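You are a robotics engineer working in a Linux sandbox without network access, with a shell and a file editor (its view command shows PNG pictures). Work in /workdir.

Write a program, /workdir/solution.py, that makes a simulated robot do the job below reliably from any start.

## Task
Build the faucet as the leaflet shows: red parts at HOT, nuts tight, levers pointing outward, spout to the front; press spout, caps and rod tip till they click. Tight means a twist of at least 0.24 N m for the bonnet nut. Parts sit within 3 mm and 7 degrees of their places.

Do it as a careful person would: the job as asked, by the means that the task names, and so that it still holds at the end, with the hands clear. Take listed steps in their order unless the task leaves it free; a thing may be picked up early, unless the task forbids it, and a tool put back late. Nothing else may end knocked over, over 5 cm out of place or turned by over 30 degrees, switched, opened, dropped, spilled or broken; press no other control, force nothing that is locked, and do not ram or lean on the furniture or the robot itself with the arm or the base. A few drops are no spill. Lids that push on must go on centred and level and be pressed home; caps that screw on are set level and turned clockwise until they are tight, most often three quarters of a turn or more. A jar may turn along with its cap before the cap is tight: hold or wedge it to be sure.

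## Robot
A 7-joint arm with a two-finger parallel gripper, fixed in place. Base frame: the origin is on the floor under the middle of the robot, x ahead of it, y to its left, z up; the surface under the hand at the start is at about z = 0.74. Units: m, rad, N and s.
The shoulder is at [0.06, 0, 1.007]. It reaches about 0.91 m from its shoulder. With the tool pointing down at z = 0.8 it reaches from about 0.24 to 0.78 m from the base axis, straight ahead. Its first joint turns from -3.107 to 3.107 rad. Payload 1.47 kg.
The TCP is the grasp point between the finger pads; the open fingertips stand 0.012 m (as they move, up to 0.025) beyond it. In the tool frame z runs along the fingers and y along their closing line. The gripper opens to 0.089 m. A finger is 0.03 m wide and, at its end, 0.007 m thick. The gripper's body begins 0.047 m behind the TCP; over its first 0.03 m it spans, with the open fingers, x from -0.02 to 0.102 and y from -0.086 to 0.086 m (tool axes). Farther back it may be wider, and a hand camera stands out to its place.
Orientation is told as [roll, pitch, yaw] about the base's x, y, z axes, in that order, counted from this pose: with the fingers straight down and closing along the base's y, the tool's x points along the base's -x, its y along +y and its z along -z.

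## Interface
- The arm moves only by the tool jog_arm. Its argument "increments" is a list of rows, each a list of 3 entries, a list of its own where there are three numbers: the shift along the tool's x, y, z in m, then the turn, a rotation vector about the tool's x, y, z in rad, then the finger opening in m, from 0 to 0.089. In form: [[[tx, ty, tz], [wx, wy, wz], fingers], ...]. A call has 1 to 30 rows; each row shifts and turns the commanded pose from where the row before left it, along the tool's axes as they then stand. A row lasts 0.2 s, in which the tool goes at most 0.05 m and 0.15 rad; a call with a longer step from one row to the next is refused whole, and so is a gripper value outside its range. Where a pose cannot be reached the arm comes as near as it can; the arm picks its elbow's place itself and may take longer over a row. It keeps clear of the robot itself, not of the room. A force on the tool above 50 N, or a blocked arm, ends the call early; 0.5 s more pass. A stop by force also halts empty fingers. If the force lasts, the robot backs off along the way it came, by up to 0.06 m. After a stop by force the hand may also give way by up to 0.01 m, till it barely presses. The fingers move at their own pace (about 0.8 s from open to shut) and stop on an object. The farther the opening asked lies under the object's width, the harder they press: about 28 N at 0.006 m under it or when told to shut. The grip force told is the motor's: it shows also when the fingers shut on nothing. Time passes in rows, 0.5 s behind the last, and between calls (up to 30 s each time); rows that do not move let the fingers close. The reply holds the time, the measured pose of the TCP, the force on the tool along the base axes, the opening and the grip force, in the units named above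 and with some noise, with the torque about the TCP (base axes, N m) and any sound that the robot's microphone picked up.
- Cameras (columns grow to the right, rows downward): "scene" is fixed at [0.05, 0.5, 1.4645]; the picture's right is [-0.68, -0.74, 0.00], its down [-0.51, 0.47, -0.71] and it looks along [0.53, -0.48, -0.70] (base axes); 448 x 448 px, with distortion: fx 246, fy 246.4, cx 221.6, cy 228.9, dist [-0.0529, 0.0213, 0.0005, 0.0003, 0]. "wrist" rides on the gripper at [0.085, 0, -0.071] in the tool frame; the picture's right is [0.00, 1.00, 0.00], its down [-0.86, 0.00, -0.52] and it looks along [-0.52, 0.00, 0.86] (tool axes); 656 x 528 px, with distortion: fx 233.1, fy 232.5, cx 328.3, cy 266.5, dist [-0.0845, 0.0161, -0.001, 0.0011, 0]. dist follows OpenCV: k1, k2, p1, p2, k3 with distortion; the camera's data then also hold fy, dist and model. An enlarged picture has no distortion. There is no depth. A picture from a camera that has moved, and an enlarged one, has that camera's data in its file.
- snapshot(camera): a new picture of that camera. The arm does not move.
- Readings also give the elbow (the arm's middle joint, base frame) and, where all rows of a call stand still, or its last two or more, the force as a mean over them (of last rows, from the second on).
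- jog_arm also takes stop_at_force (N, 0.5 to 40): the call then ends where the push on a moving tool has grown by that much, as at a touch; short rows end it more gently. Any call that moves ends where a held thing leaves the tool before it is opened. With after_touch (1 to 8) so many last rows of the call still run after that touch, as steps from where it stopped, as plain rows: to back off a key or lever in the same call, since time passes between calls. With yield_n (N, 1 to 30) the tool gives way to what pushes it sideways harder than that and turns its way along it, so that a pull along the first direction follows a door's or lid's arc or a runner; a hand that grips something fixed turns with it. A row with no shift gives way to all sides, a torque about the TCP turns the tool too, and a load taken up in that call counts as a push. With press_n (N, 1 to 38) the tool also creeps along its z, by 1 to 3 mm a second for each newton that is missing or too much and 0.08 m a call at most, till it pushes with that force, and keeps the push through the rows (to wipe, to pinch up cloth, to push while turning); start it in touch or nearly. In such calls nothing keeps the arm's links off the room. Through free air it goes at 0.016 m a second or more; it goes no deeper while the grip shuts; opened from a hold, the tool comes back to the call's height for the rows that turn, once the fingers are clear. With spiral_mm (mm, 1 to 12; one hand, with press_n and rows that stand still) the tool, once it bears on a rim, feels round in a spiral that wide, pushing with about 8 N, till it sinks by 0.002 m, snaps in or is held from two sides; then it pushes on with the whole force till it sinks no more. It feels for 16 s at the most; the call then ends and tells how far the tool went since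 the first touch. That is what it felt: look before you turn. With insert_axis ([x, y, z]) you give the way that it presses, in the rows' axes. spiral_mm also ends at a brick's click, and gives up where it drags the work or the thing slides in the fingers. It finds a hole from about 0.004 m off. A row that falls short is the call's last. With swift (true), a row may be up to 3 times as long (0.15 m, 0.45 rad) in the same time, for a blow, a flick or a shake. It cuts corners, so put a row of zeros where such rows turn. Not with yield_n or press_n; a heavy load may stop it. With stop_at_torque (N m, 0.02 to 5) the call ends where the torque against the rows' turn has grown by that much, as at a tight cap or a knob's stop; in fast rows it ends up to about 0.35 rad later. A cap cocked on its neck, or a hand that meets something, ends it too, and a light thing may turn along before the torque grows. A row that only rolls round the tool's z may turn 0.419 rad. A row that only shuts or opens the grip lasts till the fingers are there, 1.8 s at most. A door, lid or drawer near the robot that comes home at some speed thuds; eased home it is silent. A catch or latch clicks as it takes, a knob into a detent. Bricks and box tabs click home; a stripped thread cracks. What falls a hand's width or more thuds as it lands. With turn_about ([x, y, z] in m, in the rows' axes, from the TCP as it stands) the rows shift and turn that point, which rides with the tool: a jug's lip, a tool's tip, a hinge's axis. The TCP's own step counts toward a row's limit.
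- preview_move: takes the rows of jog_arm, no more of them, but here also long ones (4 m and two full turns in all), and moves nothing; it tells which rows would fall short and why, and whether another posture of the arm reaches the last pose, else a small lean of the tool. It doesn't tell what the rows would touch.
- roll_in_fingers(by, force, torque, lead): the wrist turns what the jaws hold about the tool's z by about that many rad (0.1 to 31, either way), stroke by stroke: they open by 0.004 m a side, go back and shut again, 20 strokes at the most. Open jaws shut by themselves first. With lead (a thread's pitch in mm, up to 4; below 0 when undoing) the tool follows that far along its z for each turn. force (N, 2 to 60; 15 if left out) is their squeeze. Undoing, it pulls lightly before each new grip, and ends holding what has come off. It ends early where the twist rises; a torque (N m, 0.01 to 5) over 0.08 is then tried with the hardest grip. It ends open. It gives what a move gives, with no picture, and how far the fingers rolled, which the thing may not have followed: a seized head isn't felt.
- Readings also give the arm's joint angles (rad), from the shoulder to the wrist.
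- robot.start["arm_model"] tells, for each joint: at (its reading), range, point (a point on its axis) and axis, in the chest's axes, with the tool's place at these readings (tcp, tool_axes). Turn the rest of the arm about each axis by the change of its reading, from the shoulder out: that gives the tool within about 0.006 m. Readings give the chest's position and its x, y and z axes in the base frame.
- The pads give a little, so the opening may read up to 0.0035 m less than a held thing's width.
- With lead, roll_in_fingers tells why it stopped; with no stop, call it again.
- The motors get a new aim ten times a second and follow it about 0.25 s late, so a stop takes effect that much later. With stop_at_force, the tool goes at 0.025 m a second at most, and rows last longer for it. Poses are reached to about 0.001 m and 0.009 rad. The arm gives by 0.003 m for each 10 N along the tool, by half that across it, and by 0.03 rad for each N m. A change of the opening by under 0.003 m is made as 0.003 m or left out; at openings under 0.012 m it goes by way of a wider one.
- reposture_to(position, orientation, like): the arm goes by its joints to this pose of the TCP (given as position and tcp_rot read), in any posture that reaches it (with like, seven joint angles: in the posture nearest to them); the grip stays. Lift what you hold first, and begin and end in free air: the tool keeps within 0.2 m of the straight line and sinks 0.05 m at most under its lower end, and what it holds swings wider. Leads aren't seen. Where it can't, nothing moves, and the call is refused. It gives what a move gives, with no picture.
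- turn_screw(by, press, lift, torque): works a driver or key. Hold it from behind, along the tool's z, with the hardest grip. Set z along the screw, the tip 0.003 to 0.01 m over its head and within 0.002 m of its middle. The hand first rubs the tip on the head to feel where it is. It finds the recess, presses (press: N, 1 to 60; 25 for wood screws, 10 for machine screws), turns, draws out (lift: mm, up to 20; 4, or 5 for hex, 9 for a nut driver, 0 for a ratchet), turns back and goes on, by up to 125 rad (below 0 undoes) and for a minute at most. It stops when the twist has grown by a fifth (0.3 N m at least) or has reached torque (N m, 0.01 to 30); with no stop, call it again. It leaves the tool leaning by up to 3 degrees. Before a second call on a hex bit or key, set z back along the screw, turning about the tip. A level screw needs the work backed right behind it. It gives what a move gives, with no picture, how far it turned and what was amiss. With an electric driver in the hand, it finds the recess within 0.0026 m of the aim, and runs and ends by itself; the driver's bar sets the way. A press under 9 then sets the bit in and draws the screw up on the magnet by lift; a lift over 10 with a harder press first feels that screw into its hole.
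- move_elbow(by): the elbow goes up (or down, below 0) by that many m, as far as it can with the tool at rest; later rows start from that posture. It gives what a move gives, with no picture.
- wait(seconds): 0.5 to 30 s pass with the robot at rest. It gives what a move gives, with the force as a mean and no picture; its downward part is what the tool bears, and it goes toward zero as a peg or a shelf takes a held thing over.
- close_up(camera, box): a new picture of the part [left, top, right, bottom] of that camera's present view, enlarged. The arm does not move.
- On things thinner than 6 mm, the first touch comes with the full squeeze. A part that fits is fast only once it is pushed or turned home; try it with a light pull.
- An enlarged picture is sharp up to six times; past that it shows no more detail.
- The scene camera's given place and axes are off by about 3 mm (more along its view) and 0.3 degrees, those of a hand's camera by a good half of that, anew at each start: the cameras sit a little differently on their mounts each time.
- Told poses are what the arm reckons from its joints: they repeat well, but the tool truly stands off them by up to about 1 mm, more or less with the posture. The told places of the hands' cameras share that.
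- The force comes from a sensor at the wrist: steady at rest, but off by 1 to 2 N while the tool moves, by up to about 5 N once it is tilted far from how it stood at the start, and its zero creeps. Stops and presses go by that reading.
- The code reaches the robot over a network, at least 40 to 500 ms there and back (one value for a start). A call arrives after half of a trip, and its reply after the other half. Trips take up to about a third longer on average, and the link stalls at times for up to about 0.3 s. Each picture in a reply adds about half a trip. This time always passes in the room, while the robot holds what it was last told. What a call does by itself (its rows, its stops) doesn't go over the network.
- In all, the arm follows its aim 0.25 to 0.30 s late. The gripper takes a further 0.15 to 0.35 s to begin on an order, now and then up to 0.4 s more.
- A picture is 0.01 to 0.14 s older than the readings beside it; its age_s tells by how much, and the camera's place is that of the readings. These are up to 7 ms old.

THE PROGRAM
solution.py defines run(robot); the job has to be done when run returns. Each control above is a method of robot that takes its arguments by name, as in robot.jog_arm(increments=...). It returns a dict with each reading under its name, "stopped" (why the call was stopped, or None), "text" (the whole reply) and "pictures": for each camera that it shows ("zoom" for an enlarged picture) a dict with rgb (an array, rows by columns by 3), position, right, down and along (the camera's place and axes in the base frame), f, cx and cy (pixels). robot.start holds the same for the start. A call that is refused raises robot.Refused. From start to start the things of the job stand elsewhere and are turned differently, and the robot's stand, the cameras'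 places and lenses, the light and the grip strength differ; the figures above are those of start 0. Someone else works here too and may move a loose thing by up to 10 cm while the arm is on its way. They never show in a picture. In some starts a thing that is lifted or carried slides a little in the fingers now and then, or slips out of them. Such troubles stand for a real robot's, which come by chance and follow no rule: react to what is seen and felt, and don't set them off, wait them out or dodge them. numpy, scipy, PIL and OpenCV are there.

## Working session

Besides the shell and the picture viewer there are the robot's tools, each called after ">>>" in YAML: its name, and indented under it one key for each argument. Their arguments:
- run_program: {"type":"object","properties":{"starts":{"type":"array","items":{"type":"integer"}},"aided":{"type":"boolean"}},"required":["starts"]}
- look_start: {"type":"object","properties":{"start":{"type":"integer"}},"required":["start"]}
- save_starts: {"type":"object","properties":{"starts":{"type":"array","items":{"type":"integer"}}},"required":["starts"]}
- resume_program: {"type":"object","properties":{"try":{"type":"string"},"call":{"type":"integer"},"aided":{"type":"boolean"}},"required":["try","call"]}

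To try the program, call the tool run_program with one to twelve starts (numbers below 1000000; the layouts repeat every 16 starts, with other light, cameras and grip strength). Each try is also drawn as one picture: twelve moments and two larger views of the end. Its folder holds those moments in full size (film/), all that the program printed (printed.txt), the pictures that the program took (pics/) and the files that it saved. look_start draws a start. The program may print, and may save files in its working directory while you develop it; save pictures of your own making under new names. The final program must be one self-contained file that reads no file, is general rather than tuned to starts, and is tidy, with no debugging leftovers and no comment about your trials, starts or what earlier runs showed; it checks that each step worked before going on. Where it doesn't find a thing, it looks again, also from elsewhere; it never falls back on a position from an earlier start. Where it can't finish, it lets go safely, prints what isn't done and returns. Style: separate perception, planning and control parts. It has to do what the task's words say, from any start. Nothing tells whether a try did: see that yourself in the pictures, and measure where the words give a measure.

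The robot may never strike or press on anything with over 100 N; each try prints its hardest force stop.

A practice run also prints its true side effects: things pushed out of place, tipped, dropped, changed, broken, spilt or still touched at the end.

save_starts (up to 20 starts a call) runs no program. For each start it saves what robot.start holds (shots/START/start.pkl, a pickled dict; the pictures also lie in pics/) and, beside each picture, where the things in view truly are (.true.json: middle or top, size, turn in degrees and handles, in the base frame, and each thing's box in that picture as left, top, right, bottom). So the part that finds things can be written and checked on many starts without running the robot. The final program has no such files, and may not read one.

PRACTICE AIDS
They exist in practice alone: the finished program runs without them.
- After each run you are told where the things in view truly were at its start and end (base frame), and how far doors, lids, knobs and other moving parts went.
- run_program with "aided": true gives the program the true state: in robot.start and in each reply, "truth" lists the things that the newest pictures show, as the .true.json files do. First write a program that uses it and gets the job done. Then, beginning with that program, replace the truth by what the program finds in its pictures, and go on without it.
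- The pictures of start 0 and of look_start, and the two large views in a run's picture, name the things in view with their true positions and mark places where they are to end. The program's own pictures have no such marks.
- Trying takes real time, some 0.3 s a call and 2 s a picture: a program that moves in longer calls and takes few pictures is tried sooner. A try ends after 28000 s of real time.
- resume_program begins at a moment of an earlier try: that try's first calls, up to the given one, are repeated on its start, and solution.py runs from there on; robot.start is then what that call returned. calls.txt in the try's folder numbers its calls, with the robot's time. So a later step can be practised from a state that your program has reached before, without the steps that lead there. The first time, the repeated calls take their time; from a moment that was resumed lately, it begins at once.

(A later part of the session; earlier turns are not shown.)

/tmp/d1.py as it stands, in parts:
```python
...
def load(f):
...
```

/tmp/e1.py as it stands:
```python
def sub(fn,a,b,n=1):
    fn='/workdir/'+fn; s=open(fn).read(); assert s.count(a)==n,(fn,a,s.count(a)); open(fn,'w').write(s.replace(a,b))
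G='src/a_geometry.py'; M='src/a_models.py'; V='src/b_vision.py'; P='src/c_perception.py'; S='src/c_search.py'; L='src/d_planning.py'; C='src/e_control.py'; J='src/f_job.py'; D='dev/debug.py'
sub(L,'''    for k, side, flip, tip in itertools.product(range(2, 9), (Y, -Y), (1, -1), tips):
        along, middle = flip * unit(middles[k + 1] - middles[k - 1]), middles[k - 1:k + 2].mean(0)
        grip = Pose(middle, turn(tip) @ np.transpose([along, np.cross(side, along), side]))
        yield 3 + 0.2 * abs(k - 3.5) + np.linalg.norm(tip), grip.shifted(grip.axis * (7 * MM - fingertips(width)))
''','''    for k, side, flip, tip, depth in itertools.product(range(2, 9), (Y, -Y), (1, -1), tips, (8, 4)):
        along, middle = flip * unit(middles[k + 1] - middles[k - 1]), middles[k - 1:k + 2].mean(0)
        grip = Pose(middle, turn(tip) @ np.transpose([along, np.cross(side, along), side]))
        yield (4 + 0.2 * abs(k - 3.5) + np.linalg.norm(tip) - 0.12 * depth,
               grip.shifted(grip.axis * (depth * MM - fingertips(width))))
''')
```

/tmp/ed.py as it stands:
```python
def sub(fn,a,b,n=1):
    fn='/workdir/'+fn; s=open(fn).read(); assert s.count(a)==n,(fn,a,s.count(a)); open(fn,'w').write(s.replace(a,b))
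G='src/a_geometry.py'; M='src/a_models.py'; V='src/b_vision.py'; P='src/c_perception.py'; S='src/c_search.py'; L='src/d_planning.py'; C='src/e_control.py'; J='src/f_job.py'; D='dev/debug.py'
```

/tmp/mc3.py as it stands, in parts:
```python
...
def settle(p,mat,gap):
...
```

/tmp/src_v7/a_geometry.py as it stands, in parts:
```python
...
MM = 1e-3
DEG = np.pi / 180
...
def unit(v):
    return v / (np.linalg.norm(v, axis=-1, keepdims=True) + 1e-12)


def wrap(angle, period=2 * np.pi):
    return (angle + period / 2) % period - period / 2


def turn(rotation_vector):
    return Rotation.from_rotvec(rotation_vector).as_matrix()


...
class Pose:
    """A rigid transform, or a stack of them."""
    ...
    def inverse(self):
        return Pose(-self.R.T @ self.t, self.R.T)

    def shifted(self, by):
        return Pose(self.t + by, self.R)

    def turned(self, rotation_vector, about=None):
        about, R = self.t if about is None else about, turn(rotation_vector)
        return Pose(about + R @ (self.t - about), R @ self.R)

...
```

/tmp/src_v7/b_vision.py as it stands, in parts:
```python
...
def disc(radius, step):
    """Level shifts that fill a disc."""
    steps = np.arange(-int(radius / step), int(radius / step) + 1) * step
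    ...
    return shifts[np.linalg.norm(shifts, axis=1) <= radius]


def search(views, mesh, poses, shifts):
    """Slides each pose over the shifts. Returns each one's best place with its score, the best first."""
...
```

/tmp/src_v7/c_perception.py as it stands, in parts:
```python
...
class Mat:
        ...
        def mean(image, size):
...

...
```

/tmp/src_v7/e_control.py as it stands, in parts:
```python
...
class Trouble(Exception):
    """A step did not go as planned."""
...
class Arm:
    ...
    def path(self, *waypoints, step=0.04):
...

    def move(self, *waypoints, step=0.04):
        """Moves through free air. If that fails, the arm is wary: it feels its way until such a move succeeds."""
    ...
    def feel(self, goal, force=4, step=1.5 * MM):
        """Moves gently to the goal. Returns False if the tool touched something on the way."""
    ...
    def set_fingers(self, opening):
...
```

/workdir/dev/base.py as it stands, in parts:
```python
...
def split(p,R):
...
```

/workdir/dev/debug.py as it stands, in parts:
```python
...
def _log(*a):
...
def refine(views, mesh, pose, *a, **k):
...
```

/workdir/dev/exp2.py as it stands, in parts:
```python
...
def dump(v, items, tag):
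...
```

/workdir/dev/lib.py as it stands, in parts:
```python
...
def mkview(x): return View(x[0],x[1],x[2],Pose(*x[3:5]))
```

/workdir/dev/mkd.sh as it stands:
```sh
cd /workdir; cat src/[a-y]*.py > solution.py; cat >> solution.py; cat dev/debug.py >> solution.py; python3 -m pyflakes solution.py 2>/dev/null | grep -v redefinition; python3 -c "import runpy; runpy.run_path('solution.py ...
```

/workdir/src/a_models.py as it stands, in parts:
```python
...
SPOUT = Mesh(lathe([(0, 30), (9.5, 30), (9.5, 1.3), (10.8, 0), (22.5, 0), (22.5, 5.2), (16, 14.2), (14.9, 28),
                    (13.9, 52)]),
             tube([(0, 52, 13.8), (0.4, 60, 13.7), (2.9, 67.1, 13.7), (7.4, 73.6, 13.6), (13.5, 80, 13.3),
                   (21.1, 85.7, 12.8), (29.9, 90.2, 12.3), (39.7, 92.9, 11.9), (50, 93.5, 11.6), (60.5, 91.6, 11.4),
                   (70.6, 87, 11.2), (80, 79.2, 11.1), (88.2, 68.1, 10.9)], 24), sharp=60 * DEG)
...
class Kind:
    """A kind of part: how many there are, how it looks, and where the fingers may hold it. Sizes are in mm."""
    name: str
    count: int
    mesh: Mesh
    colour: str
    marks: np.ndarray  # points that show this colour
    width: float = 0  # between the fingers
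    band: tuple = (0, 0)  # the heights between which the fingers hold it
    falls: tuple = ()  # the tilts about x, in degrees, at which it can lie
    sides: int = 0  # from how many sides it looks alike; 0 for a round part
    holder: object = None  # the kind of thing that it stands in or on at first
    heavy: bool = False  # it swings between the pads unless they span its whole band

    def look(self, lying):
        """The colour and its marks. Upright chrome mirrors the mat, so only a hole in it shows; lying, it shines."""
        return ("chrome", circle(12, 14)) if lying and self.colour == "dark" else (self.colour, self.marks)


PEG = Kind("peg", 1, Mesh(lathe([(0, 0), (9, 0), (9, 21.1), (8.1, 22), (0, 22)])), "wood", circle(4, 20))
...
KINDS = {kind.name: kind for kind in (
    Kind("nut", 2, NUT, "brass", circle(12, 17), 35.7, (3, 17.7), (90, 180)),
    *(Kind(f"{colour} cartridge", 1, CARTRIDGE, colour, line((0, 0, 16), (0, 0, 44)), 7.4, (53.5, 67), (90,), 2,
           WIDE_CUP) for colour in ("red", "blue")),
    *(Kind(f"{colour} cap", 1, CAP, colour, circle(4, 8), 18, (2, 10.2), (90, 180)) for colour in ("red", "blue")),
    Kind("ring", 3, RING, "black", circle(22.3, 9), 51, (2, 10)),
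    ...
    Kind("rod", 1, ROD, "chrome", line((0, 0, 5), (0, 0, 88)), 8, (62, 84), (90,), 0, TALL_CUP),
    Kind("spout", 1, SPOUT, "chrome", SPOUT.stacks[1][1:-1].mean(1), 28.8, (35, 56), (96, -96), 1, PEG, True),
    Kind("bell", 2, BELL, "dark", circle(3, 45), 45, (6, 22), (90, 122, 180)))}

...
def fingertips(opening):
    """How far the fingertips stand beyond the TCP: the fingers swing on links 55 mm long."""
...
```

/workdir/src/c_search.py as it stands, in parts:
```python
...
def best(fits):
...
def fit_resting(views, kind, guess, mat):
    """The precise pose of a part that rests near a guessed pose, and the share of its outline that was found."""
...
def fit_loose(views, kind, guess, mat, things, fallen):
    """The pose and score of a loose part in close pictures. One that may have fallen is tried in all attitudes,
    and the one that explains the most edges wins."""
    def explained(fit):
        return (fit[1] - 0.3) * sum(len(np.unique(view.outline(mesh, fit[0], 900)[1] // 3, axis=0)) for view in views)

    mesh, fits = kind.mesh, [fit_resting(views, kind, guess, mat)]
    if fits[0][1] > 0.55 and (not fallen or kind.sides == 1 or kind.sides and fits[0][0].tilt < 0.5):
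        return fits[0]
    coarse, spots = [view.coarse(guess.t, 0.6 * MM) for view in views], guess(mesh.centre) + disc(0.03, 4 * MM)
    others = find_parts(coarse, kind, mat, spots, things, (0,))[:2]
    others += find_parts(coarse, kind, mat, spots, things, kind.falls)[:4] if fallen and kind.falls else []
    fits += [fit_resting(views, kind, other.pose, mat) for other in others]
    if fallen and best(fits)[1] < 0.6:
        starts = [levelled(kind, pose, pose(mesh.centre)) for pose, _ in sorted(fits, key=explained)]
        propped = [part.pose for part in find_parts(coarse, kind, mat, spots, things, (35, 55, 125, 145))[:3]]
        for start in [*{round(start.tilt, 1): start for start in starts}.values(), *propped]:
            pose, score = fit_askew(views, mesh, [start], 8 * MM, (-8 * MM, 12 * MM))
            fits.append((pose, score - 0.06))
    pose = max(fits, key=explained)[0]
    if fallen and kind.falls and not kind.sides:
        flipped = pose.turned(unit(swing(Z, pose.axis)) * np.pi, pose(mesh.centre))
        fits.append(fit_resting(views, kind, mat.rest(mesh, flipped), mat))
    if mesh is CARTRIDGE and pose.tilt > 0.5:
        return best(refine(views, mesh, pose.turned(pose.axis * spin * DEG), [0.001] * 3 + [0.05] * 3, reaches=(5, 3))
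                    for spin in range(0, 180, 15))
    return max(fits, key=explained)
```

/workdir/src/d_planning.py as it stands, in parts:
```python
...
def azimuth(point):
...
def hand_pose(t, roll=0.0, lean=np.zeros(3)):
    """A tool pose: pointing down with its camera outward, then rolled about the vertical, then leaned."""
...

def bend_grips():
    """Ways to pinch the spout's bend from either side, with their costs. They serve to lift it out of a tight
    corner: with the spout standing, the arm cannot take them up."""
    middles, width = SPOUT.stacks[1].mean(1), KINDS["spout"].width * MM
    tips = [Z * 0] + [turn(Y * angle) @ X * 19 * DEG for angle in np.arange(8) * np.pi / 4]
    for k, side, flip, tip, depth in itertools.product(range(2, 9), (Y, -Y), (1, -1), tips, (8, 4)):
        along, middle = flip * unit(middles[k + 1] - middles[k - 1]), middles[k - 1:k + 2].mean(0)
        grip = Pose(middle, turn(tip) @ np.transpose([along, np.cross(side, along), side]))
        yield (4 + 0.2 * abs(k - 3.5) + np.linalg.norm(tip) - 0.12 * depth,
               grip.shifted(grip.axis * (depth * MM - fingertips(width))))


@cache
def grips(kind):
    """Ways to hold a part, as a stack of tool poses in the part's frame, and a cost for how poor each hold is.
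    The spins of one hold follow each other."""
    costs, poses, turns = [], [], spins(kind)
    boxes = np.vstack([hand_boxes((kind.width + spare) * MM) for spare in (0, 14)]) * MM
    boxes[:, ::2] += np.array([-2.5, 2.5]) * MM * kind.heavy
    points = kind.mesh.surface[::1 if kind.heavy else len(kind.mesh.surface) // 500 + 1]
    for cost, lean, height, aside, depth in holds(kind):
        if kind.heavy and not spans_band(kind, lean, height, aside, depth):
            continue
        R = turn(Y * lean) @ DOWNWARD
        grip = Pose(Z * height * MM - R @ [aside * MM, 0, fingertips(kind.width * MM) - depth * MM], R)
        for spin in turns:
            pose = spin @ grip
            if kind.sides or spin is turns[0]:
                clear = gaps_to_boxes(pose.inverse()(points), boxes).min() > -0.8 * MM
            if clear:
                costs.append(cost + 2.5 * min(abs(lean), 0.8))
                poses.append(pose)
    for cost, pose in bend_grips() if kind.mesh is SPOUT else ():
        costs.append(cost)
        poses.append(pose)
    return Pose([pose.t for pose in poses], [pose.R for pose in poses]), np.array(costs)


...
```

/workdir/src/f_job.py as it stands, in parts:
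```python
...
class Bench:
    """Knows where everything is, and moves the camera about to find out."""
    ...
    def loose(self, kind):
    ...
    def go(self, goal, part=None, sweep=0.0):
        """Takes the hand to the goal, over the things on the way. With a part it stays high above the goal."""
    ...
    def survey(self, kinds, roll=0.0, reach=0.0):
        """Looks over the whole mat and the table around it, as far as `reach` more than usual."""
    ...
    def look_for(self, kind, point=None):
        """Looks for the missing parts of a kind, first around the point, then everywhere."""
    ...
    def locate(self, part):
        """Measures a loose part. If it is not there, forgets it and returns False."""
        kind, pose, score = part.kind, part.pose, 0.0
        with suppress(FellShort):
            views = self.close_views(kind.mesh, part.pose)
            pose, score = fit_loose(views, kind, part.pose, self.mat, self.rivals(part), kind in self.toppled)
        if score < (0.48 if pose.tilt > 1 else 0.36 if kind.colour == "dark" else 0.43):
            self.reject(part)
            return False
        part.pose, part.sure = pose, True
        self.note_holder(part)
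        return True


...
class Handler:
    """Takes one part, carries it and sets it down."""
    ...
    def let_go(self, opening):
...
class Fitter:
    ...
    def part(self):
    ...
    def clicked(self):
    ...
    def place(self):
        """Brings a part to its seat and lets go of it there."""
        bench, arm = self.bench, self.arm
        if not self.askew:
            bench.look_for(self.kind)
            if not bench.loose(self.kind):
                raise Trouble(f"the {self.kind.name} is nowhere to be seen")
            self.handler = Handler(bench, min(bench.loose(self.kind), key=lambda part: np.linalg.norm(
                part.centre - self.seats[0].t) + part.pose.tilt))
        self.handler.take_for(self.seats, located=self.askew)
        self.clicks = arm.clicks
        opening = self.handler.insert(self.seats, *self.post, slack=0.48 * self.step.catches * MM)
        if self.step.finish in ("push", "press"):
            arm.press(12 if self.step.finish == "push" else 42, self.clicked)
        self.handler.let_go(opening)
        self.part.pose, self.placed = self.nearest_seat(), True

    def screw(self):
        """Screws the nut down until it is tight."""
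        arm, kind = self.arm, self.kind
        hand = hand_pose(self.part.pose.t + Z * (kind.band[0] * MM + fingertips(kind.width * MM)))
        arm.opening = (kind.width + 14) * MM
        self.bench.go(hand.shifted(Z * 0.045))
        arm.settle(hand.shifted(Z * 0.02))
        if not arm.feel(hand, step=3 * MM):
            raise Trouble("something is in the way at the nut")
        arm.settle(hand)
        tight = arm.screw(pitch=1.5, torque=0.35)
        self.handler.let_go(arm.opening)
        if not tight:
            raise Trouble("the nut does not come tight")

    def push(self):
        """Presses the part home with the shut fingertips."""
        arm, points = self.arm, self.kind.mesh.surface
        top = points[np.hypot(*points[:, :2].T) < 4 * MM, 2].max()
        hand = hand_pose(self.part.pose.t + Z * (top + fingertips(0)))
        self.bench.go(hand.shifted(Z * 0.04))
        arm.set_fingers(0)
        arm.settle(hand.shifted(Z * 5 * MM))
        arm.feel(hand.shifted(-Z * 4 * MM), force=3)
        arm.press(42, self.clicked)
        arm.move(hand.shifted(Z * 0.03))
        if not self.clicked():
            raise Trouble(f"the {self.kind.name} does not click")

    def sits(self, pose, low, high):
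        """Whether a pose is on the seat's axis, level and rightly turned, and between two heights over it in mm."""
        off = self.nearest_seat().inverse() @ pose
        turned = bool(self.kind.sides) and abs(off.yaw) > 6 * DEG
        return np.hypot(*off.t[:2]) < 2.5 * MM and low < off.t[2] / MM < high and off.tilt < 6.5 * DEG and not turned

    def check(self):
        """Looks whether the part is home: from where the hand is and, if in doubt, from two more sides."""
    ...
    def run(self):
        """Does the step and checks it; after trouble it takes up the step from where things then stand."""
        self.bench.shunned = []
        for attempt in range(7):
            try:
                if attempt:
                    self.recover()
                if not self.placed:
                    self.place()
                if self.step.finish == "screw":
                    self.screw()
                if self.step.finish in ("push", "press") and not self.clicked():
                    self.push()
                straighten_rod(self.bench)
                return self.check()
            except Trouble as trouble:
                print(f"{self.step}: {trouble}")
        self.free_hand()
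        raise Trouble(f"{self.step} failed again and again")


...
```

```bash
cd /workdir; sed -n '/^\[16[4-9]/,$p' runs/041_start6/log.txt | grep -v "no plan" | cut -c1-170 | head -50; echo; sed -n '/^\[15[5-9]/,$p' runs/041_start5/log.txt | grep -v "no plan" | cut -c1-170 | head -14; echo; for f in runs/0[23]*/printed.txt runs/04*/printed.txt; do n=$(grep -cE "left the fingers|held badly|does not show where" $f); [ $n -gt 0 ] && echo $f $(grep -E "left the fingers|held badly|does not show where" $f | sed -E 's/ \(.*left the fingers/:out/; s/ \(.*held badly/:bad/; s/ \(.*does not show.*/:shift/; s/ /_/g'); done
```

```text
[164|313]   insert mesh s=0.53 d(tool)=[-0.9  0.8  0.9] 
[170|321]     touch [0.  0.8 3.4] F [-0.6  0.4  2. ]
[176|330]   locate spout s=0.71 at [633.6  95.5 751.4] moved [-4.1  1.6 -2.8] tilt 4.8 yaw 178 err [ 3.2  0.5 -1.4] tilt 4 yaw -92.0
[176|330]   plan cost 1.45 grip-lean 24 lean 19 roll -0.20 at [14.2  0.  56.7] open 43 (0.0s)
[178|334]   reach spout s=0.76 d(tool)=[ 0.1  0.2 -0. ] err [ 3.3  0.3 -1.4] tilt 4 yaw -92.0
[184|344]     grip 29.0 of 28.8 F [0.1 0.5 0.1] 27.7N
[186|346]     heard thud F [0.4, -0.2, -0.2]
[186|346]     stopped: stopped in row 14: the held thing left the tool; the commanded pose is now the measured one
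[186|349] TROUBLE the part left the fingers at [0.517 0.26  0.95 ] in ['move', 'follow', 'command', '_note2', 'note']
[192|358]   on_post spout s=0.43 off [-7.8  4.2 16.8] tilt 9 err [-134.8  152.2   60.4] tilt 135 yaw -89.0
[204|380] spot [('nut', 1.17, [50, -275]), ('nut', 1.15, [50, 274]), ('red cartridge', 0.42, [-186, -24]), ('blue cartridge', 0.74, [51, 199]), ('red cap', 0.5, [-37, 94]
[208|417]   locate spout s=0.37 at [499.2 407.9 792. ] moved [-14.5  24.9  -0.3] tilt 96.7 yaw -20 err [-69.6  64.5  -2.1] tilt 135 yaw -89.0
[212|455]   locate spout s=0.25 at [ 28.8 423.5 763.2] moved [-44.2  14.1 -20.7] tilt 97.5 yaw 116 err [-507.2  110.2    2.4] tilt 135 yaw -89.0
[216|478]   locate spout s=0.31 at [100.4 336.4 740.5] moved [-12.4 -21.2 -10.4] tilt 3.6 yaw 133 err [-506.2   84.1    4.5] tilt 135 yaw -89.0
[220|516]   locate spout s=0.46 at [525.9 304.3 817.5] moved [-23.9 -10.4  -0.5] tilt 134.9 yaw 36 err [-6.   8.5 -6.2] tilt 135 yaw -89.0
[224|552]   locate spout s=0.45 at [526.  304.4 817.4] moved [-7.9 -0.9  1.7] tilt 135.0 yaw 28 err [ -7.6  11.9 -10.1] tilt 135 yaw -89.0
[236|597] spot [] missing ['spout']
[240|634]   locate spout s=0.26 at [222.4 207.3 740.7] moved [ 17.4  -7.3 -14.7] tilt 0.5 yaw 40 err [-332.9  -50.2    4.3] tilt 135 yaw -89.0
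[244|670]   locate spout s=0.46 at [496.3 343.5 782.1] moved [-10.2  40.4  37.7] tilt 32.6 yaw 94 err [-67.1  76.8  52.3] tilt 135 yaw -89.0
[248|706]   locate spout s=0.44 at [491.6 344.2 781.6] moved [-4.5  0.1 -0.5] tilt 33.9 yaw 96 err [-71.6  76.9  51.9] tilt 135 yaw -89.0
[248|706]   plan cost 1.17 grip-lean 0 lean 34 roll -2.08 at [ 0.   0.  61.2] open 43 (0.0s)
[250|736]   reach spout s=0.34 d(tool)=[ 0.8 -0.7 -0.7] err [-70.6  76.   51.9] tilt 135 yaw -89.0
[252|742]     touch [11.1 -9.1 22.6] F [-0.6  1.3  1.3]
[252|742] TROUBLE something is in the way at the spout at [0.529 0.311 0.855] in ['place', '_tf2', 'take_for', 'take', 'reach']
[265|761]     unwound [ 0.5  -0.03  0.29  1.69  0.01  1.47 -0.01]
[269|766] spot [('nut', 1.15, [50, -276]), ('nut', 1.13, [50, 274]), ('blue cartridge', 0.75, [50, 199]), ('red cap', 1.13, [-184, -24]), ('blue cap', 1.02, [-182, 368]),
[273|803]   locate spout s=0.45 at [493.2 391.6 775.3] moved [ 6.5  6.8 -2.2] tilt 17.5 yaw 130 err [-103.8  150.5   35.2] tilt 133 yaw -88.0
[277|821]   locate spout s=0.48 at [517.2 377.2 774.3] moved [ 22.6 -13.8  -2. ] tilt 19.5 yaw 133 err [-81.2 136.6  33.2] tilt 133 yaw -88.0
[277|821]   plan cost 5.22 grip-lean 56 lean 37 roll 0.08 at [-32.8   0.   43. ] open 43 (0.0s)
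[279|839]   reach spout s=0.17 d(tool)=[ 0.8 -0.8  0.6] err [-81.  137.9  33.2] tilt 133 yaw -88.0
[279|839] TROUBLE the spout has moved at [0.488 0.355 0.878] in ['place', '_tf2', 'take_for', 'take', 'reach']
[293|858] spot [('nut', 1.14, [50, -275]), ('nut', 1.13, [51, 274]), ('blue cartridge', 0.74, [51, 199]), ('red cap', 1.14, [-184, -24]), ('blue cap', 1.03, [-183, 368]),
[297|896]   locate spout s=0.26 at [395.6  95.  742.5] moved [19.4 -7.9 -9.9] tilt 2.0 yaw -48 err [-161.9 -214.6    4.7] tilt 133 yaw -88.0
[301|928]   locate spout s=0.41 at [499.8 343.7 781.4] moved [-22.7  35.   29. ] tilt 31.9 yaw 95 err [-64.6  77.4  51.9] tilt 133 yaw -88.0
[313|974] spot [] missing ['spout']
[317|1012]   locate spout s=0.42 at [524.4 302.3 815.7] moved [  3.4  14.7 -44.5] tilt 133.0 yaw 26 err [ -9.3  11.7 -12.3] tilt 133 yaw -88.0
[329|1058] spot [('spout', 0.5, [-261, 492])] missing []
[333|1095]   locate spout s=0.21 at [-128.3  558.5  740.2] moved [-7.1 -6.3 -1. ] tilt 0.9 yaw -13 err [-675.2  269.1    3.1] tilt 133 yaw -88.0
[338|1110]     unwound [-0.32 -0.02  0.27  1.68  0.    1.48 -0.01]
[340|1113]   locate spout s=0.33 at [504.  -73.7 741.2] moved [-44.6  11.3   0.1] tilt 1.2 yaw 134 err [-107.1 -328.3    4.3] tilt 133 yaw -88.0
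[344|1132]   locate spout s=0.33 at [454.6 -21.7 741.7] moved [-26.7  -6.6 -13.8] tilt 2.9 yaw -43 err [-102.6 -330.6    4.1] tilt 133 yaw -88.0
[348|1156]   locate spout s=0.29 at [382.9  62.1 759.3] moved [ 12.  -39.6 -35.4] tilt 104.8 yaw -27 err [-239.2 -171.6   -8.3] tilt 133 yaw -88.0
[352|1185]   locate spout s=0.49 at [604.6 517.  742.6] moved [-23.6   5.8  35.9] tilt 2.0 yaw 137 err [ -7.7 262.8   4.8] tilt 133 yaw -88.0
[356|1203]   locate spout s=0.50 at [575.  547.9 740.8] moved [ 24.7 -20.9   0.3] tilt 3.4 yaw -39 err [ 17.  241.9   5.1] tilt 133 yaw -88.0
[360|1221]   locate peg s=0.76 at [633.4  95.4 749.9] moved [-0.3 -0.1  0.2] tilt 0.4 yaw 1 
[360|1221] TROUBLE the hand cannot get at the spout at [0.644 0.115 0.862] in ['place', '_tf2', 'take_for', 'f', 'shove']
[373|1239]     unwound [ 0.42 -0.02  0.37  1.68  0.01  1.48 -0.01]
[377|1244] spot [('nut', 1.18, [50, -277]), ('nut', 1.14, [50, 274]), ('red cartridge', 0.44, [60, -197]), ('blue cartridge', 0.75, [50, 199]), ('red cap', 1.13, [-184, -
[381|1281]   locate spout s=0.28 at [251.8 185.5 745.7] moved [ -7.4 -35.8  -6.4] tilt 17.8 yaw 10 err [-309.4 -100.    16.7] tilt 133 yaw -88.0
[393|1327] spot [] missing ['spout']


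runs/025_start4/printed.txt bell:out
runs/025_start5/printed.txt rod:out
runs/025_start6/printed.txt tip:out spout:bad
runs/031_start20/printed.txt nut:out nut:out rod:out
runs/031_start22/printed.txt spout:bad spout:out spout:bad spout:out spout:out spout:bad spout:out
runs/034_start18/printed.txt lever:out
runs/035_start35/printed.txt lever:out
runs/038_start54/printed.txt ring:out lever:out
runs/038_start57/printed.txt red_cap:shift spout:out spout:out spout:bad spout:out
runs/038_start60/printed.txt ring:out
runs/039_start4/printed.txt spout:out
runs/039_start8/printed.txt ring:out
runs/040_start4/printed.txt spout:out
runs/041_start5/printed.txt spout:bad
runs/041_start6/printed.txt spout:out
```

```bash
cd /workdir; python3 - <<'EOF'
import glob,re,numpy as np,collections
R=collections.defaultdict(lambda:([],[]))
for f in sorted(glob.glob('runs/0[34]*/log.txt')):
    for l in open(f):
        m=re.search(r'locate (.+?) s=([\d.]+) .* tilt ([\d.]+) yaw .* err \[([^\]]*)\] tilt (\d+)',l)
        if m:
            e=np.linalg.norm([float(x) for x in m.group(4).split()]); ok=e<7 and abs(float(m.group(3))-int(m.group(5)))<8
            R[m.group(1)][0 if ok else 1].append((float(m.group(2)),round(float(m.group(3))),f[5:16]))
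for k,(a,b) in R.items():
    print(k,len(a),'true low:',[x[:2] for x in sorted(a)[:9]],'| false',len(b),'high:',[x[:2] for x in sorted(b)[::-1][:12]])
print(sorted(R['spout'][0])[:12]); print(sorted(R['spout'][1])[::-1][:12])
EOF
ls runs/041_start6/*locate_spout.jpg | sed -n 9,16p
```

```text
spout 299 true low: [(0.43, 113), (0.43, 116), (0.47, 96), (0.57, 111), (0.58, 98), (0.58, 107), (0.59, 96), (0.6, 2), (0.6, 96)] | false 64 high: [(0.5, 3), (0.5, 1), (0.49, 2), (0.48, 134), (0.48, 20), (0.48, 0), (0.47, 133), (0.47, 2), (0.46, 135), (0.46, 33), (0.45, 135), (0.45, 18)]
ring 111 true low: [(0.26, 28), (0.26, 29), (0.26, 30), (0.27, 28), (0.27, 31), (0.28, 31), (0.28, 31), (0.3, 31), (0.31, 32)] | false 7 high: [(0.25, 28), (0.23, 28), (0.23, 17), (0.22, 18), (0.22, 17), (0.22, 7), (0.21, 13)]
rod 32 true low: [(0.62, 91), (0.63, 0), (0.7, 0), (0.71, 0), (0.71, 0), (0.71, 0), (0.71, 0), (0.72, 0), (0.72, 0)] | false 1 high: [(0.6, 90)]
tip 39 true low: [(0.53, 179), (0.54, 0), (0.56, 0), (0.58, 0), (0.59, 1), (0.59, 90), (0.6, 0), (0.61, 1), (0.62, 0)] | false 135 high: [(0.47, 82), (0.46, 81), (0.43, 90), (0.42, 82), (0.39, 84), (0.39, 82), (0.39, 81), (0.38, 97), (0.38, 88), (0.38, 86), (0.37, 113), (0.37, 84)]
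bell 109 true low: [(0.46, 2), (0.5, 23), (0.57, 24), (0.58, 0), (0.59, 0), (0.6, 0), (0.6, 15), (0.6, 18), (0.61, 0)] | false 93 high: [(0.49, 118), (0.45, 90), (0.45, 80), (0.45, 76), (0.44, 118), (0.44, 117), (0.44, 90), (0.44, 90), (0.44, 76), (0.43, 90), (0.43, 89), (0.43, 88)]
red cartridge 40 true low: [(0.35, 49), (0.44, 100), (0.46, 101), (0.47, 101), (0.47, 101), (0.49, 101), (0.51, 102), (0.52, 50), (0.53, 103)] | false 5 high: [(0.32, 88), (0.3, 90), (0.29, 89), (0.29, 89), (0.28, 6)]
blue cartridge 35 true low: [(0.45, 124), (0.45, 124), (0.46, 123), (0.47, 123), (0.47, 123), (0.47, 123), (0.47, 124), (0.48, 123), (0.48, 124)] | false 0 high: []
nut 62 true low: [(0.55, 1), (0.57, 0), (0.63, 0), (0.64, 0), (0.66, 0), (0.66, 1), (0.67, 0), (0.68, 0), (0.69, 0)] | false 0 high: []
lever 48 true low: [(0.65, 2), (0.67, 1), (0.67, 2), (0.67, 3), (0.69, 1), (0.71, 1), (0.72, 0), (0.72, 2), (0.72, 2)] | false 2 high: [(0.78, 2), (0.74, 2)]
red cap 27 true low: [(0.58, 91), (0.59, 1), (0.59, 1), (0.6, 1), (0.63, 90), (0.64, 1), (0.65, 90), (0.72, 1), (0.76, 0)] | false 0 high: []
blue cap 24 true low: [(0.53, 0), (0.55, 1), (0.59, 1), (0.61, 2), (0.63, 1), (0.65, 0), (0.65, 1), (0.71, 0), (0.73, 1)] | false 0 high: []
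[(0.43, 113, '039_start4/'), (0.43, 116, '039_start4/'), (0.47, 96, '031_start28'), (0.57, 111, '039_start4/'), (0.58, 98, '033_start28'), (0.58, 107, '032_start28'), (0.59, 96, '030_start9/'), (0.6, 2, '031_start30'), (0.6, 96, '030_start9/'), (0.6, 96, '041_start9/'), (0.61, 2, '034_start18'), (0.61, 2, '039_start3/')]
[(0.5, 3, '041_start6/'), (0.5, 1, '041_start6/'), (0.49, 2, '041_start6/'), (0.48, 134, '041_start6/'), (0.48, 20, '041_start6/'), (0.48, 0, '041_start6/'), (0.47, 133, '041_start6/'), (0.47, 2, '041_start6/'), (0.46, 135, '041_start6/'), (0.46, 33, '041_start6/'), (0.45, 135, '041_start6/'), (0.45, 18, '041_start6/')]
runs/041_start6/o041_locate_spout.jpg
runs/041_start6/o042_locate_spout.jpg
runs/041_start6/o043_locate_spout.jpg
runs/041_start6/o044_locate_spout.jpg
runs/041_start6/o046_locate_spout.jpg
runs/041_start6/o047_locate_spout.jpg
runs/041_start6/o048_locate_spout.jpg
runs/041_start6/o051_locate_spout.jpg
```

```bash
cd /workdir; cat > /tmp/q2.py <<'EOF'
exec(open('/workdir/dev/lib.py').read())
import re
cases=[]
for f in sorted(glob.glob('/workdir/runs/0[34]*/o*_locate.pkl')):
    d=pickle.load(open(f,'rb'))
    if d['kind']!='spout' or not d['truth']: continue
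    T=[t for t in d['truth'] if 'spout' in t['name']]
    if not T: continue
    g=Pose(*d['guess']); p=Pose(*d['pose']); vs=[mkview(v) for v in d['views']]
    dist=np.linalg.norm(g(SPOUT.centre)-T[0]['centre'])
    if dist<.09:
        s=refine(vs,SPOUT,p,[.001]*3+[.01]*3,reaches=(3,))[1]
        if s<.56: cases.append(f); print(f[14:],round(s,2),'guess off',round(dist*1e3),'tilt',round(p.tilt/DEG),T[0]['tilt'],flush=True)
pickle.dump(cases,open('/tmp/spoutcases.pkl','wb'))
EOF
python3 /tmp/q2.py
```

```text
031_start28/o004_locate.pkl 0.47 guess off 9 tilt 96 96
039_start4/o034_locate.pkl 0.43 guess off 9 tilt 113 115
039_start4/o044_locate.pkl 0.37 guess off 87 tilt 115 115
041_start6/o040_locate.pkl 0.35 guess off 68 tilt 97 135
041_start6/o043_locate.pkl 0.51 guess off 27 tilt 135 135
041_start6/o044_locate.pkl 0.5 guess off 17 tilt 135 135
041_start6/o047_locate.pkl 0.42 guess off 69 tilt 33 135
041_start6/o056_locate.pkl 0.4 guess off 64 tilt 32 133
041_start6/o058_locate.pkl 0.47 guess off 35 tilt 133 133
041_start6/o078_locate.pkl 0.5 guess off 45 tilt 133 133
041_start6/o079_locate.pkl 0.54 guess off 43 tilt 134 133
041_start6/o081_locate.pkl 0.36 guess off 71 tilt 29 133
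041_start6/o089_locate.pkl 0.53 guess off 39 tilt 133 133
```

View /workdir/runs/041_start6/o043_locate_spout.jpg

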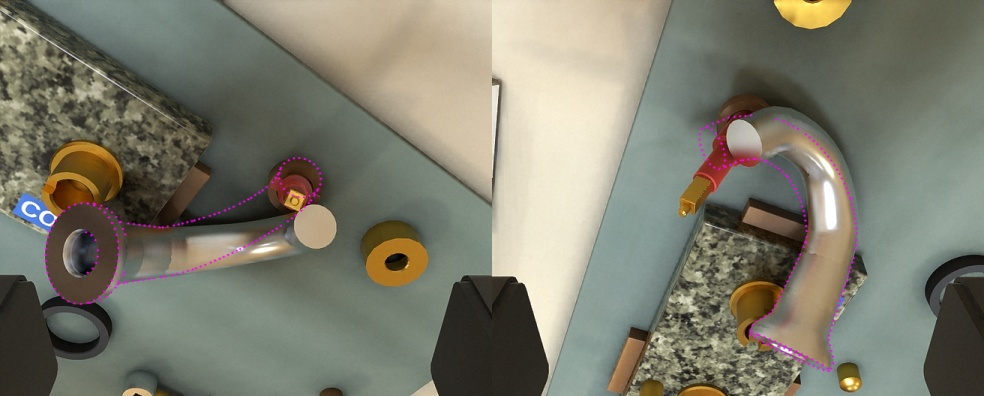

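```bash
cd /workdir; cat /tmp/ed.py - > /tmp/e1.py <<'EOF'
sub(S,'''def fit_on_post(''','''def wiggle(views, mesh, pose, score):
    """Improves a fit that suits only one end of a part, by turning it about its axis and about its ends."""
    coarse = [view.coarse(pose(mesh.centre), 0.9 * MM) for view in views]
    shifts = (disc(5 * MM, 1.2 * MM)[:, None] + np.arange(-6, 6.1, 1.5)[:, None] * Z * MM).reshape(-1, 3)
    while score < 0.62:
        poses = [pose.turned(pose.axis * spin * DEG) for spin in range(0, 360, 8)]
        poses += [pose.turned(axis * angle * DEG, end) for end in (pose.t, pose(mesh.vertices[-1]))
                  for axis in (*pose.R.T, *-pose.R.T) for angle in (4, 8, 13, 19, 26)]
        fit = best(refine(views, mesh, start, [0.003] * 3 + [0.08] * 3, reaches=(14, 8, 5, 3))
                   for _, start in search(coarse, mesh, poses, shifts)[:5])
        if fit[1] < score + 0.02:
            break
        pose, score = fit
    return pose, score


def fit_on_post(''')
EOF
python3 /tmp/e1.py; cat > /tmp/q3.py <<'EOF'
exec(open('/workdir/dev/lib.py').read())
fs=pickle.load(open('/tmp/spoutcases.pkl','rb'))+[f'/workdir/runs/041_start6/o0{n}_locate.pkl' for n in (41,42,46,51,52)]+sorted(glob.glob('/workdir/runs/041_start6/o06*_locate.pkl'))
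for f in fs:
    if not os.path.exists(f): continue
    d=pickle.load(open(f,'rb')); T=[t for t in d['truth'] if 'spout' in t['name']]
    if d['kind']!='spout' or not T: continue
    p=Pose(*d['pose']); vs=[mkview(v) for v in d['views']]; s=refine(vs,SPOUT,p,[.001]*3+[.01]*3,reaches=(3,))[1]; t0=time.time()
    q,s2=wiggle(vs,SPOUT,p,s)
    print(f[14:],round(s,2),'->',round(s2,2),'err',round(np.linalg.norm(p(SPOUT.centre)-T[0]['centre'])*1e3),'->',round(np.linalg.norm(q(SPOUT.centre)-T[0]['centre'])*1e3),'tilt',round(q.tilt/DEG),T[0]['tilt'],f'{time.time()-t0:.0f}s',flush=True)
EOF
python3 /tmp/q3.py
```

```text
031_start28/o004_locate.pkl 0.47 -> 0.74 err 3 -> 4 tilt 96 96 1s
039_start4/o034_locate.pkl 0.43 -> 0.73 err 6 -> 4 tilt 116 115 1s
039_start4/o044_locate.pkl 0.37 -> 0.76 err 74 -> 3 tilt 115 115 1s
041_start6/o040_locate.pkl 0.35 -> 0.43 err 95 -> 159 tilt 97 135 1s
041_start6/o043_locate.pkl 0.51 -> 0.78 err 12 -> 5 tilt 135 135 1s
041_start6/o044_locate.pkl 0.5 -> 0.75 err 17 -> 4 tilt 135 135 1s
041_start6/o047_locate.pkl 0.42 -> 0.42 err 115 -> 115 tilt 33 135 1s
041_start6/o056_locate.pkl 0.4 -> 0.4 err 113 -> 113 tilt 32 133 1s
041_start6/o058_locate.pkl 0.47 -> 0.77 err 19 -> 5 tilt 133 133 1s
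041_start6/o078_locate.pkl 0.5 -> 0.75 err 15 -> 5 tilt 133 133 1s
041_start6/o079_locate.pkl 0.54 -> 0.74 err 9 -> 5 tilt 133 133 1s
041_start6/o081_locate.pkl 0.36 -> 0.36 err 82 -> 82 tilt 29 133 1s
041_start6/o089_locate.pkl 0.53 -> 0.8 err 12 -> 4 tilt 133 133 1s
041_start6/o041_locate.pkl 0.26 -> 0.46 err 519 -> 553 tilt 88 135 2s
041_start6/o042_locate.pkl 0.31 -> 0.34 err 513 -> 502 tilt 22 135 1s
041_start6/o046_locate.pkl 0.26 -> 0.26 err 337 -> 337 tilt 1 135 1s
041_start6/o051_locate.pkl 0.45 -> 0.52 err 186 -> 197 tilt 22 133 1s
041_start6/o052_locate.pkl 0.49 -> 0.49 err 162 -> 162 tilt 19 133 0s
041_start6/o060_locate.pkl 0.21 -> 0.29 err 727 -> 734 tilt 2 133 1s
041_start6/o061_locate.pkl 0.33 -> 0.33 err 345 -> 345 tilt 1 133 1s
041_start6/o062_locate.pkl 0.33 -> 0.35 err 346 -> 354 tilt 21 133 1s
041_start6/o063_locate.pkl 0.34 -> 0.39 err 295 -> 297 tilt 111 133 1s
041_start6/o064_locate.pkl 0.49 -> 0.49 err 263 -> 263 tilt 2 133 0s
041_start6/o065_locate.pkl 0.5 -> 0.5 err 243 -> 243 tilt 3 133 0s
041_start6/o068_locate.pkl 0.3 -> 0.32 err 326 -> 326 tilt 18 133 1s
```

```bash
cd /workdir; rm -rf /tmp/src_v8; cp -r src /tmp/src_v8; cat /tmp/ed.py - > /tmp/e1.py <<'EOF'
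sub(S,'''    mesh, fits = kind.mesh, [fit_resting(views, kind, guess, mat)]
    if fits[0][1] > 0.55 and''','''    mesh, fits = kind.mesh, [fit_resting(views, kind, guess, mat)]
    if kind.sides == 1:
        fits = [wiggle(views, mesh, *fits[0])]
    if fits[0][1] > 0.55 and''')
sub(S,'''    pose = max(fits, key=explained)[0]
    if fallen and kind.falls and not kind.sides:''','''    if kind.sides == 1:
        return best(wiggle(views, mesh, *fit) for fit in sorted(fits, key=explained)[-4:])
    pose = max(fits, key=explained)[0]
    if fallen and kind.falls and not kind.sides:''')
sub(J,'''        if score < (0.48 if pose.tilt > 1 else 0.36 if kind.colour == "dark" else 0.43):''','''        if score < max(kind.clear, 0.48 if pose.tilt > 1 else 0):''')
sub(M,'''    heavy: bool = False  # it swings between the pads unless they span its whole band
''','''    heavy: bool = False  # it swings between the pads unless they span its whole band
    clear: float = 0.43  # the share of its outline that close pictures have to show
''')
sub(M,'''(96, -96), 1, PEG, True),''','''(96, -96), 1, PEG, True, 0.53),''')
sub(M,'''(6, 22), (90, 122, 180)))}''','''(6, 22), (90, 122, 180), clear=0.36))}''')
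s=open('/workdir/'+L).read(); a=s.index('def bend_grips'); b=s.index('@cache\ndef grips')
open('/workdir/'+L,'w').write(s[:a]+'''def bend_grips():
    """Ways to hold the spout by its bend, with their costs. Standing, it is best taken from above, so that it hangs
    under the pads. A pinch from the side serves to lift it out of a tight corner in which it lies."""
    middles, reach = SPOUT.stacks[1].mean(1), fingertips(KINDS["spout"].width * MM)
    tips = [Z * 0] + [turn(Y * angle) @ X * 19 * DEG for angle in np.arange(8) * np.pi / 4]
    ways = [(abs(lean) - 1, 6, turn(Y * lean) @ -Z, 32) for lean in (0, 0.2, -0.2, 0.4, -0.4)]
    ways += [(4 + 0.2 * abs(k - 5) + np.linalg.norm(tip) - 0.12 * depth, k, turn(tip) @ side, depth)
             for k, side, tip, depth in itertools.product(range(4, 9), (Y, -Y), tips, (8, 4))]
    for (cost, k, ahead, depth), flip in itertools.product(ways, (1, -1)):
        across = flip * unit(np.cross(ahead, middles[k + 1] - middles[k - 1]))
        yield cost, Pose(middles[k - 1:k + 2].mean(0) + ahead * (depth * MM - reach),
                         np.transpose([np.cross(across, ahead), across, ahead]))


'''+s[b:])
sub(J,'''        if self.step.finish in ("push", "press"):
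            arm.press(12 if self.step.finish == "push" else 42, self.clicked)
''','''        if self.step.finish == "push":
            arm.press(12, self.clicked)
''')
s=open('/workdir/'+J).read(); a=s.index('    def screw(self):'); b=s.index('    def push(self):')
open('/workdir/'+J,'w').write(s[:a]+'''    def straddle(self, roll=0.0):
        """Brings the open fingers down around the placed part."""
        arm, kind = self.arm, self.kind
        hand = hand_pose(self.part.pose.t + Z * (kind.band[0] * MM + fingertips(kind.width * MM)), roll)
        arm.opening = (kind.width + 14) * MM
        self.bench.go(hand.shifted(Z * 0.045))
        arm.settle(hand.shifted(Z * 0.02))
        if not arm.feel(hand, step=3 * MM):
            raise Trouble(f"something is in the way at the {kind.name}")
        arm.settle(hand)

    def screw(self):
        """Screws the nut down until it is tight."""
        self.straddle()
        tight = self.arm.screw(pitch=1.5, torque=0.35)
        self.handler.let_go(self.arm.opening)
        if not tight:
            raise Trouble("the nut does not come tight")

    def press(self):
        """Presses the spout home, held by its straight part."""
        self.straddle(wrap(self.part.pose.yaw - azimuth(self.part.pose.t), np.pi))
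        opening = self.arm.opening
        self.arm.set_fingers(0)
        self.arm.press(42, self.clicked)
        self.handler.let_go(opening)

'''+s[b:])
sub(J,'''        arm.move(hand.shifted(Z * 0.03))
        if not self.clicked():
            raise Trouble(f"the {self.kind.name} does not click")
''','''        arm.move(hand.shifted(Z * 0.03))

    def finish(self):
        """Screws or presses the placed part home, where the step asks for that."""
        if self.step.finish == "screw":
            self.screw()
        elif self.step.finish and not self.clicked():
            self.push() if self.step.finish == "push" else self.press()
            if not self.clicked():
                raise Trouble(f"the {self.kind.name} does not click")
''')
sub(J,'''                if self.step.finish == "screw":
                    self.screw()
                if self.step.finish in ("push", "press") and not self.clicked():
                    self.push()
''','''                self.finish()
''')
EOF
python3 /tmp/e1.py
cat > dev/arc_test.py <<'EOF'


_leaflet = leaflet
def leaflet(hot, cold):
    return [s for s in _leaflet(hot, cold) if s.kind == "spout" or (s.kind, s.fitting) == ("ring", "stub")]
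def _stock(self):
    self.parts = [part for part in self.parts if part.seated or part.kind.name not in KINDS]
    self.survey(KINDS.values()); self.look_for(KINDS["spout"])
    for spout in self.loose(KINDS["spout"]): self.look_for(PEG, spout.centre)
Bench.take_stock = _stock
_take0 = Handler.take
def _take1(self, t):
    _take0(self, t)
    if self.kind.heavy:
        r = self.bench.robot.wait(seconds=1); _log('    WEIGHT', r.get('mean force'), self.arm.zero.round(2), 'torque', (np.array(r['torque']) @ self.part.pose.R).round(3), 'tcp', (self.held.inverse().t / MM).round())
Handler.take = _take1
EOF
sh dev/mkd.sh < dev/arc_test.py
```

```text
(no output)
```

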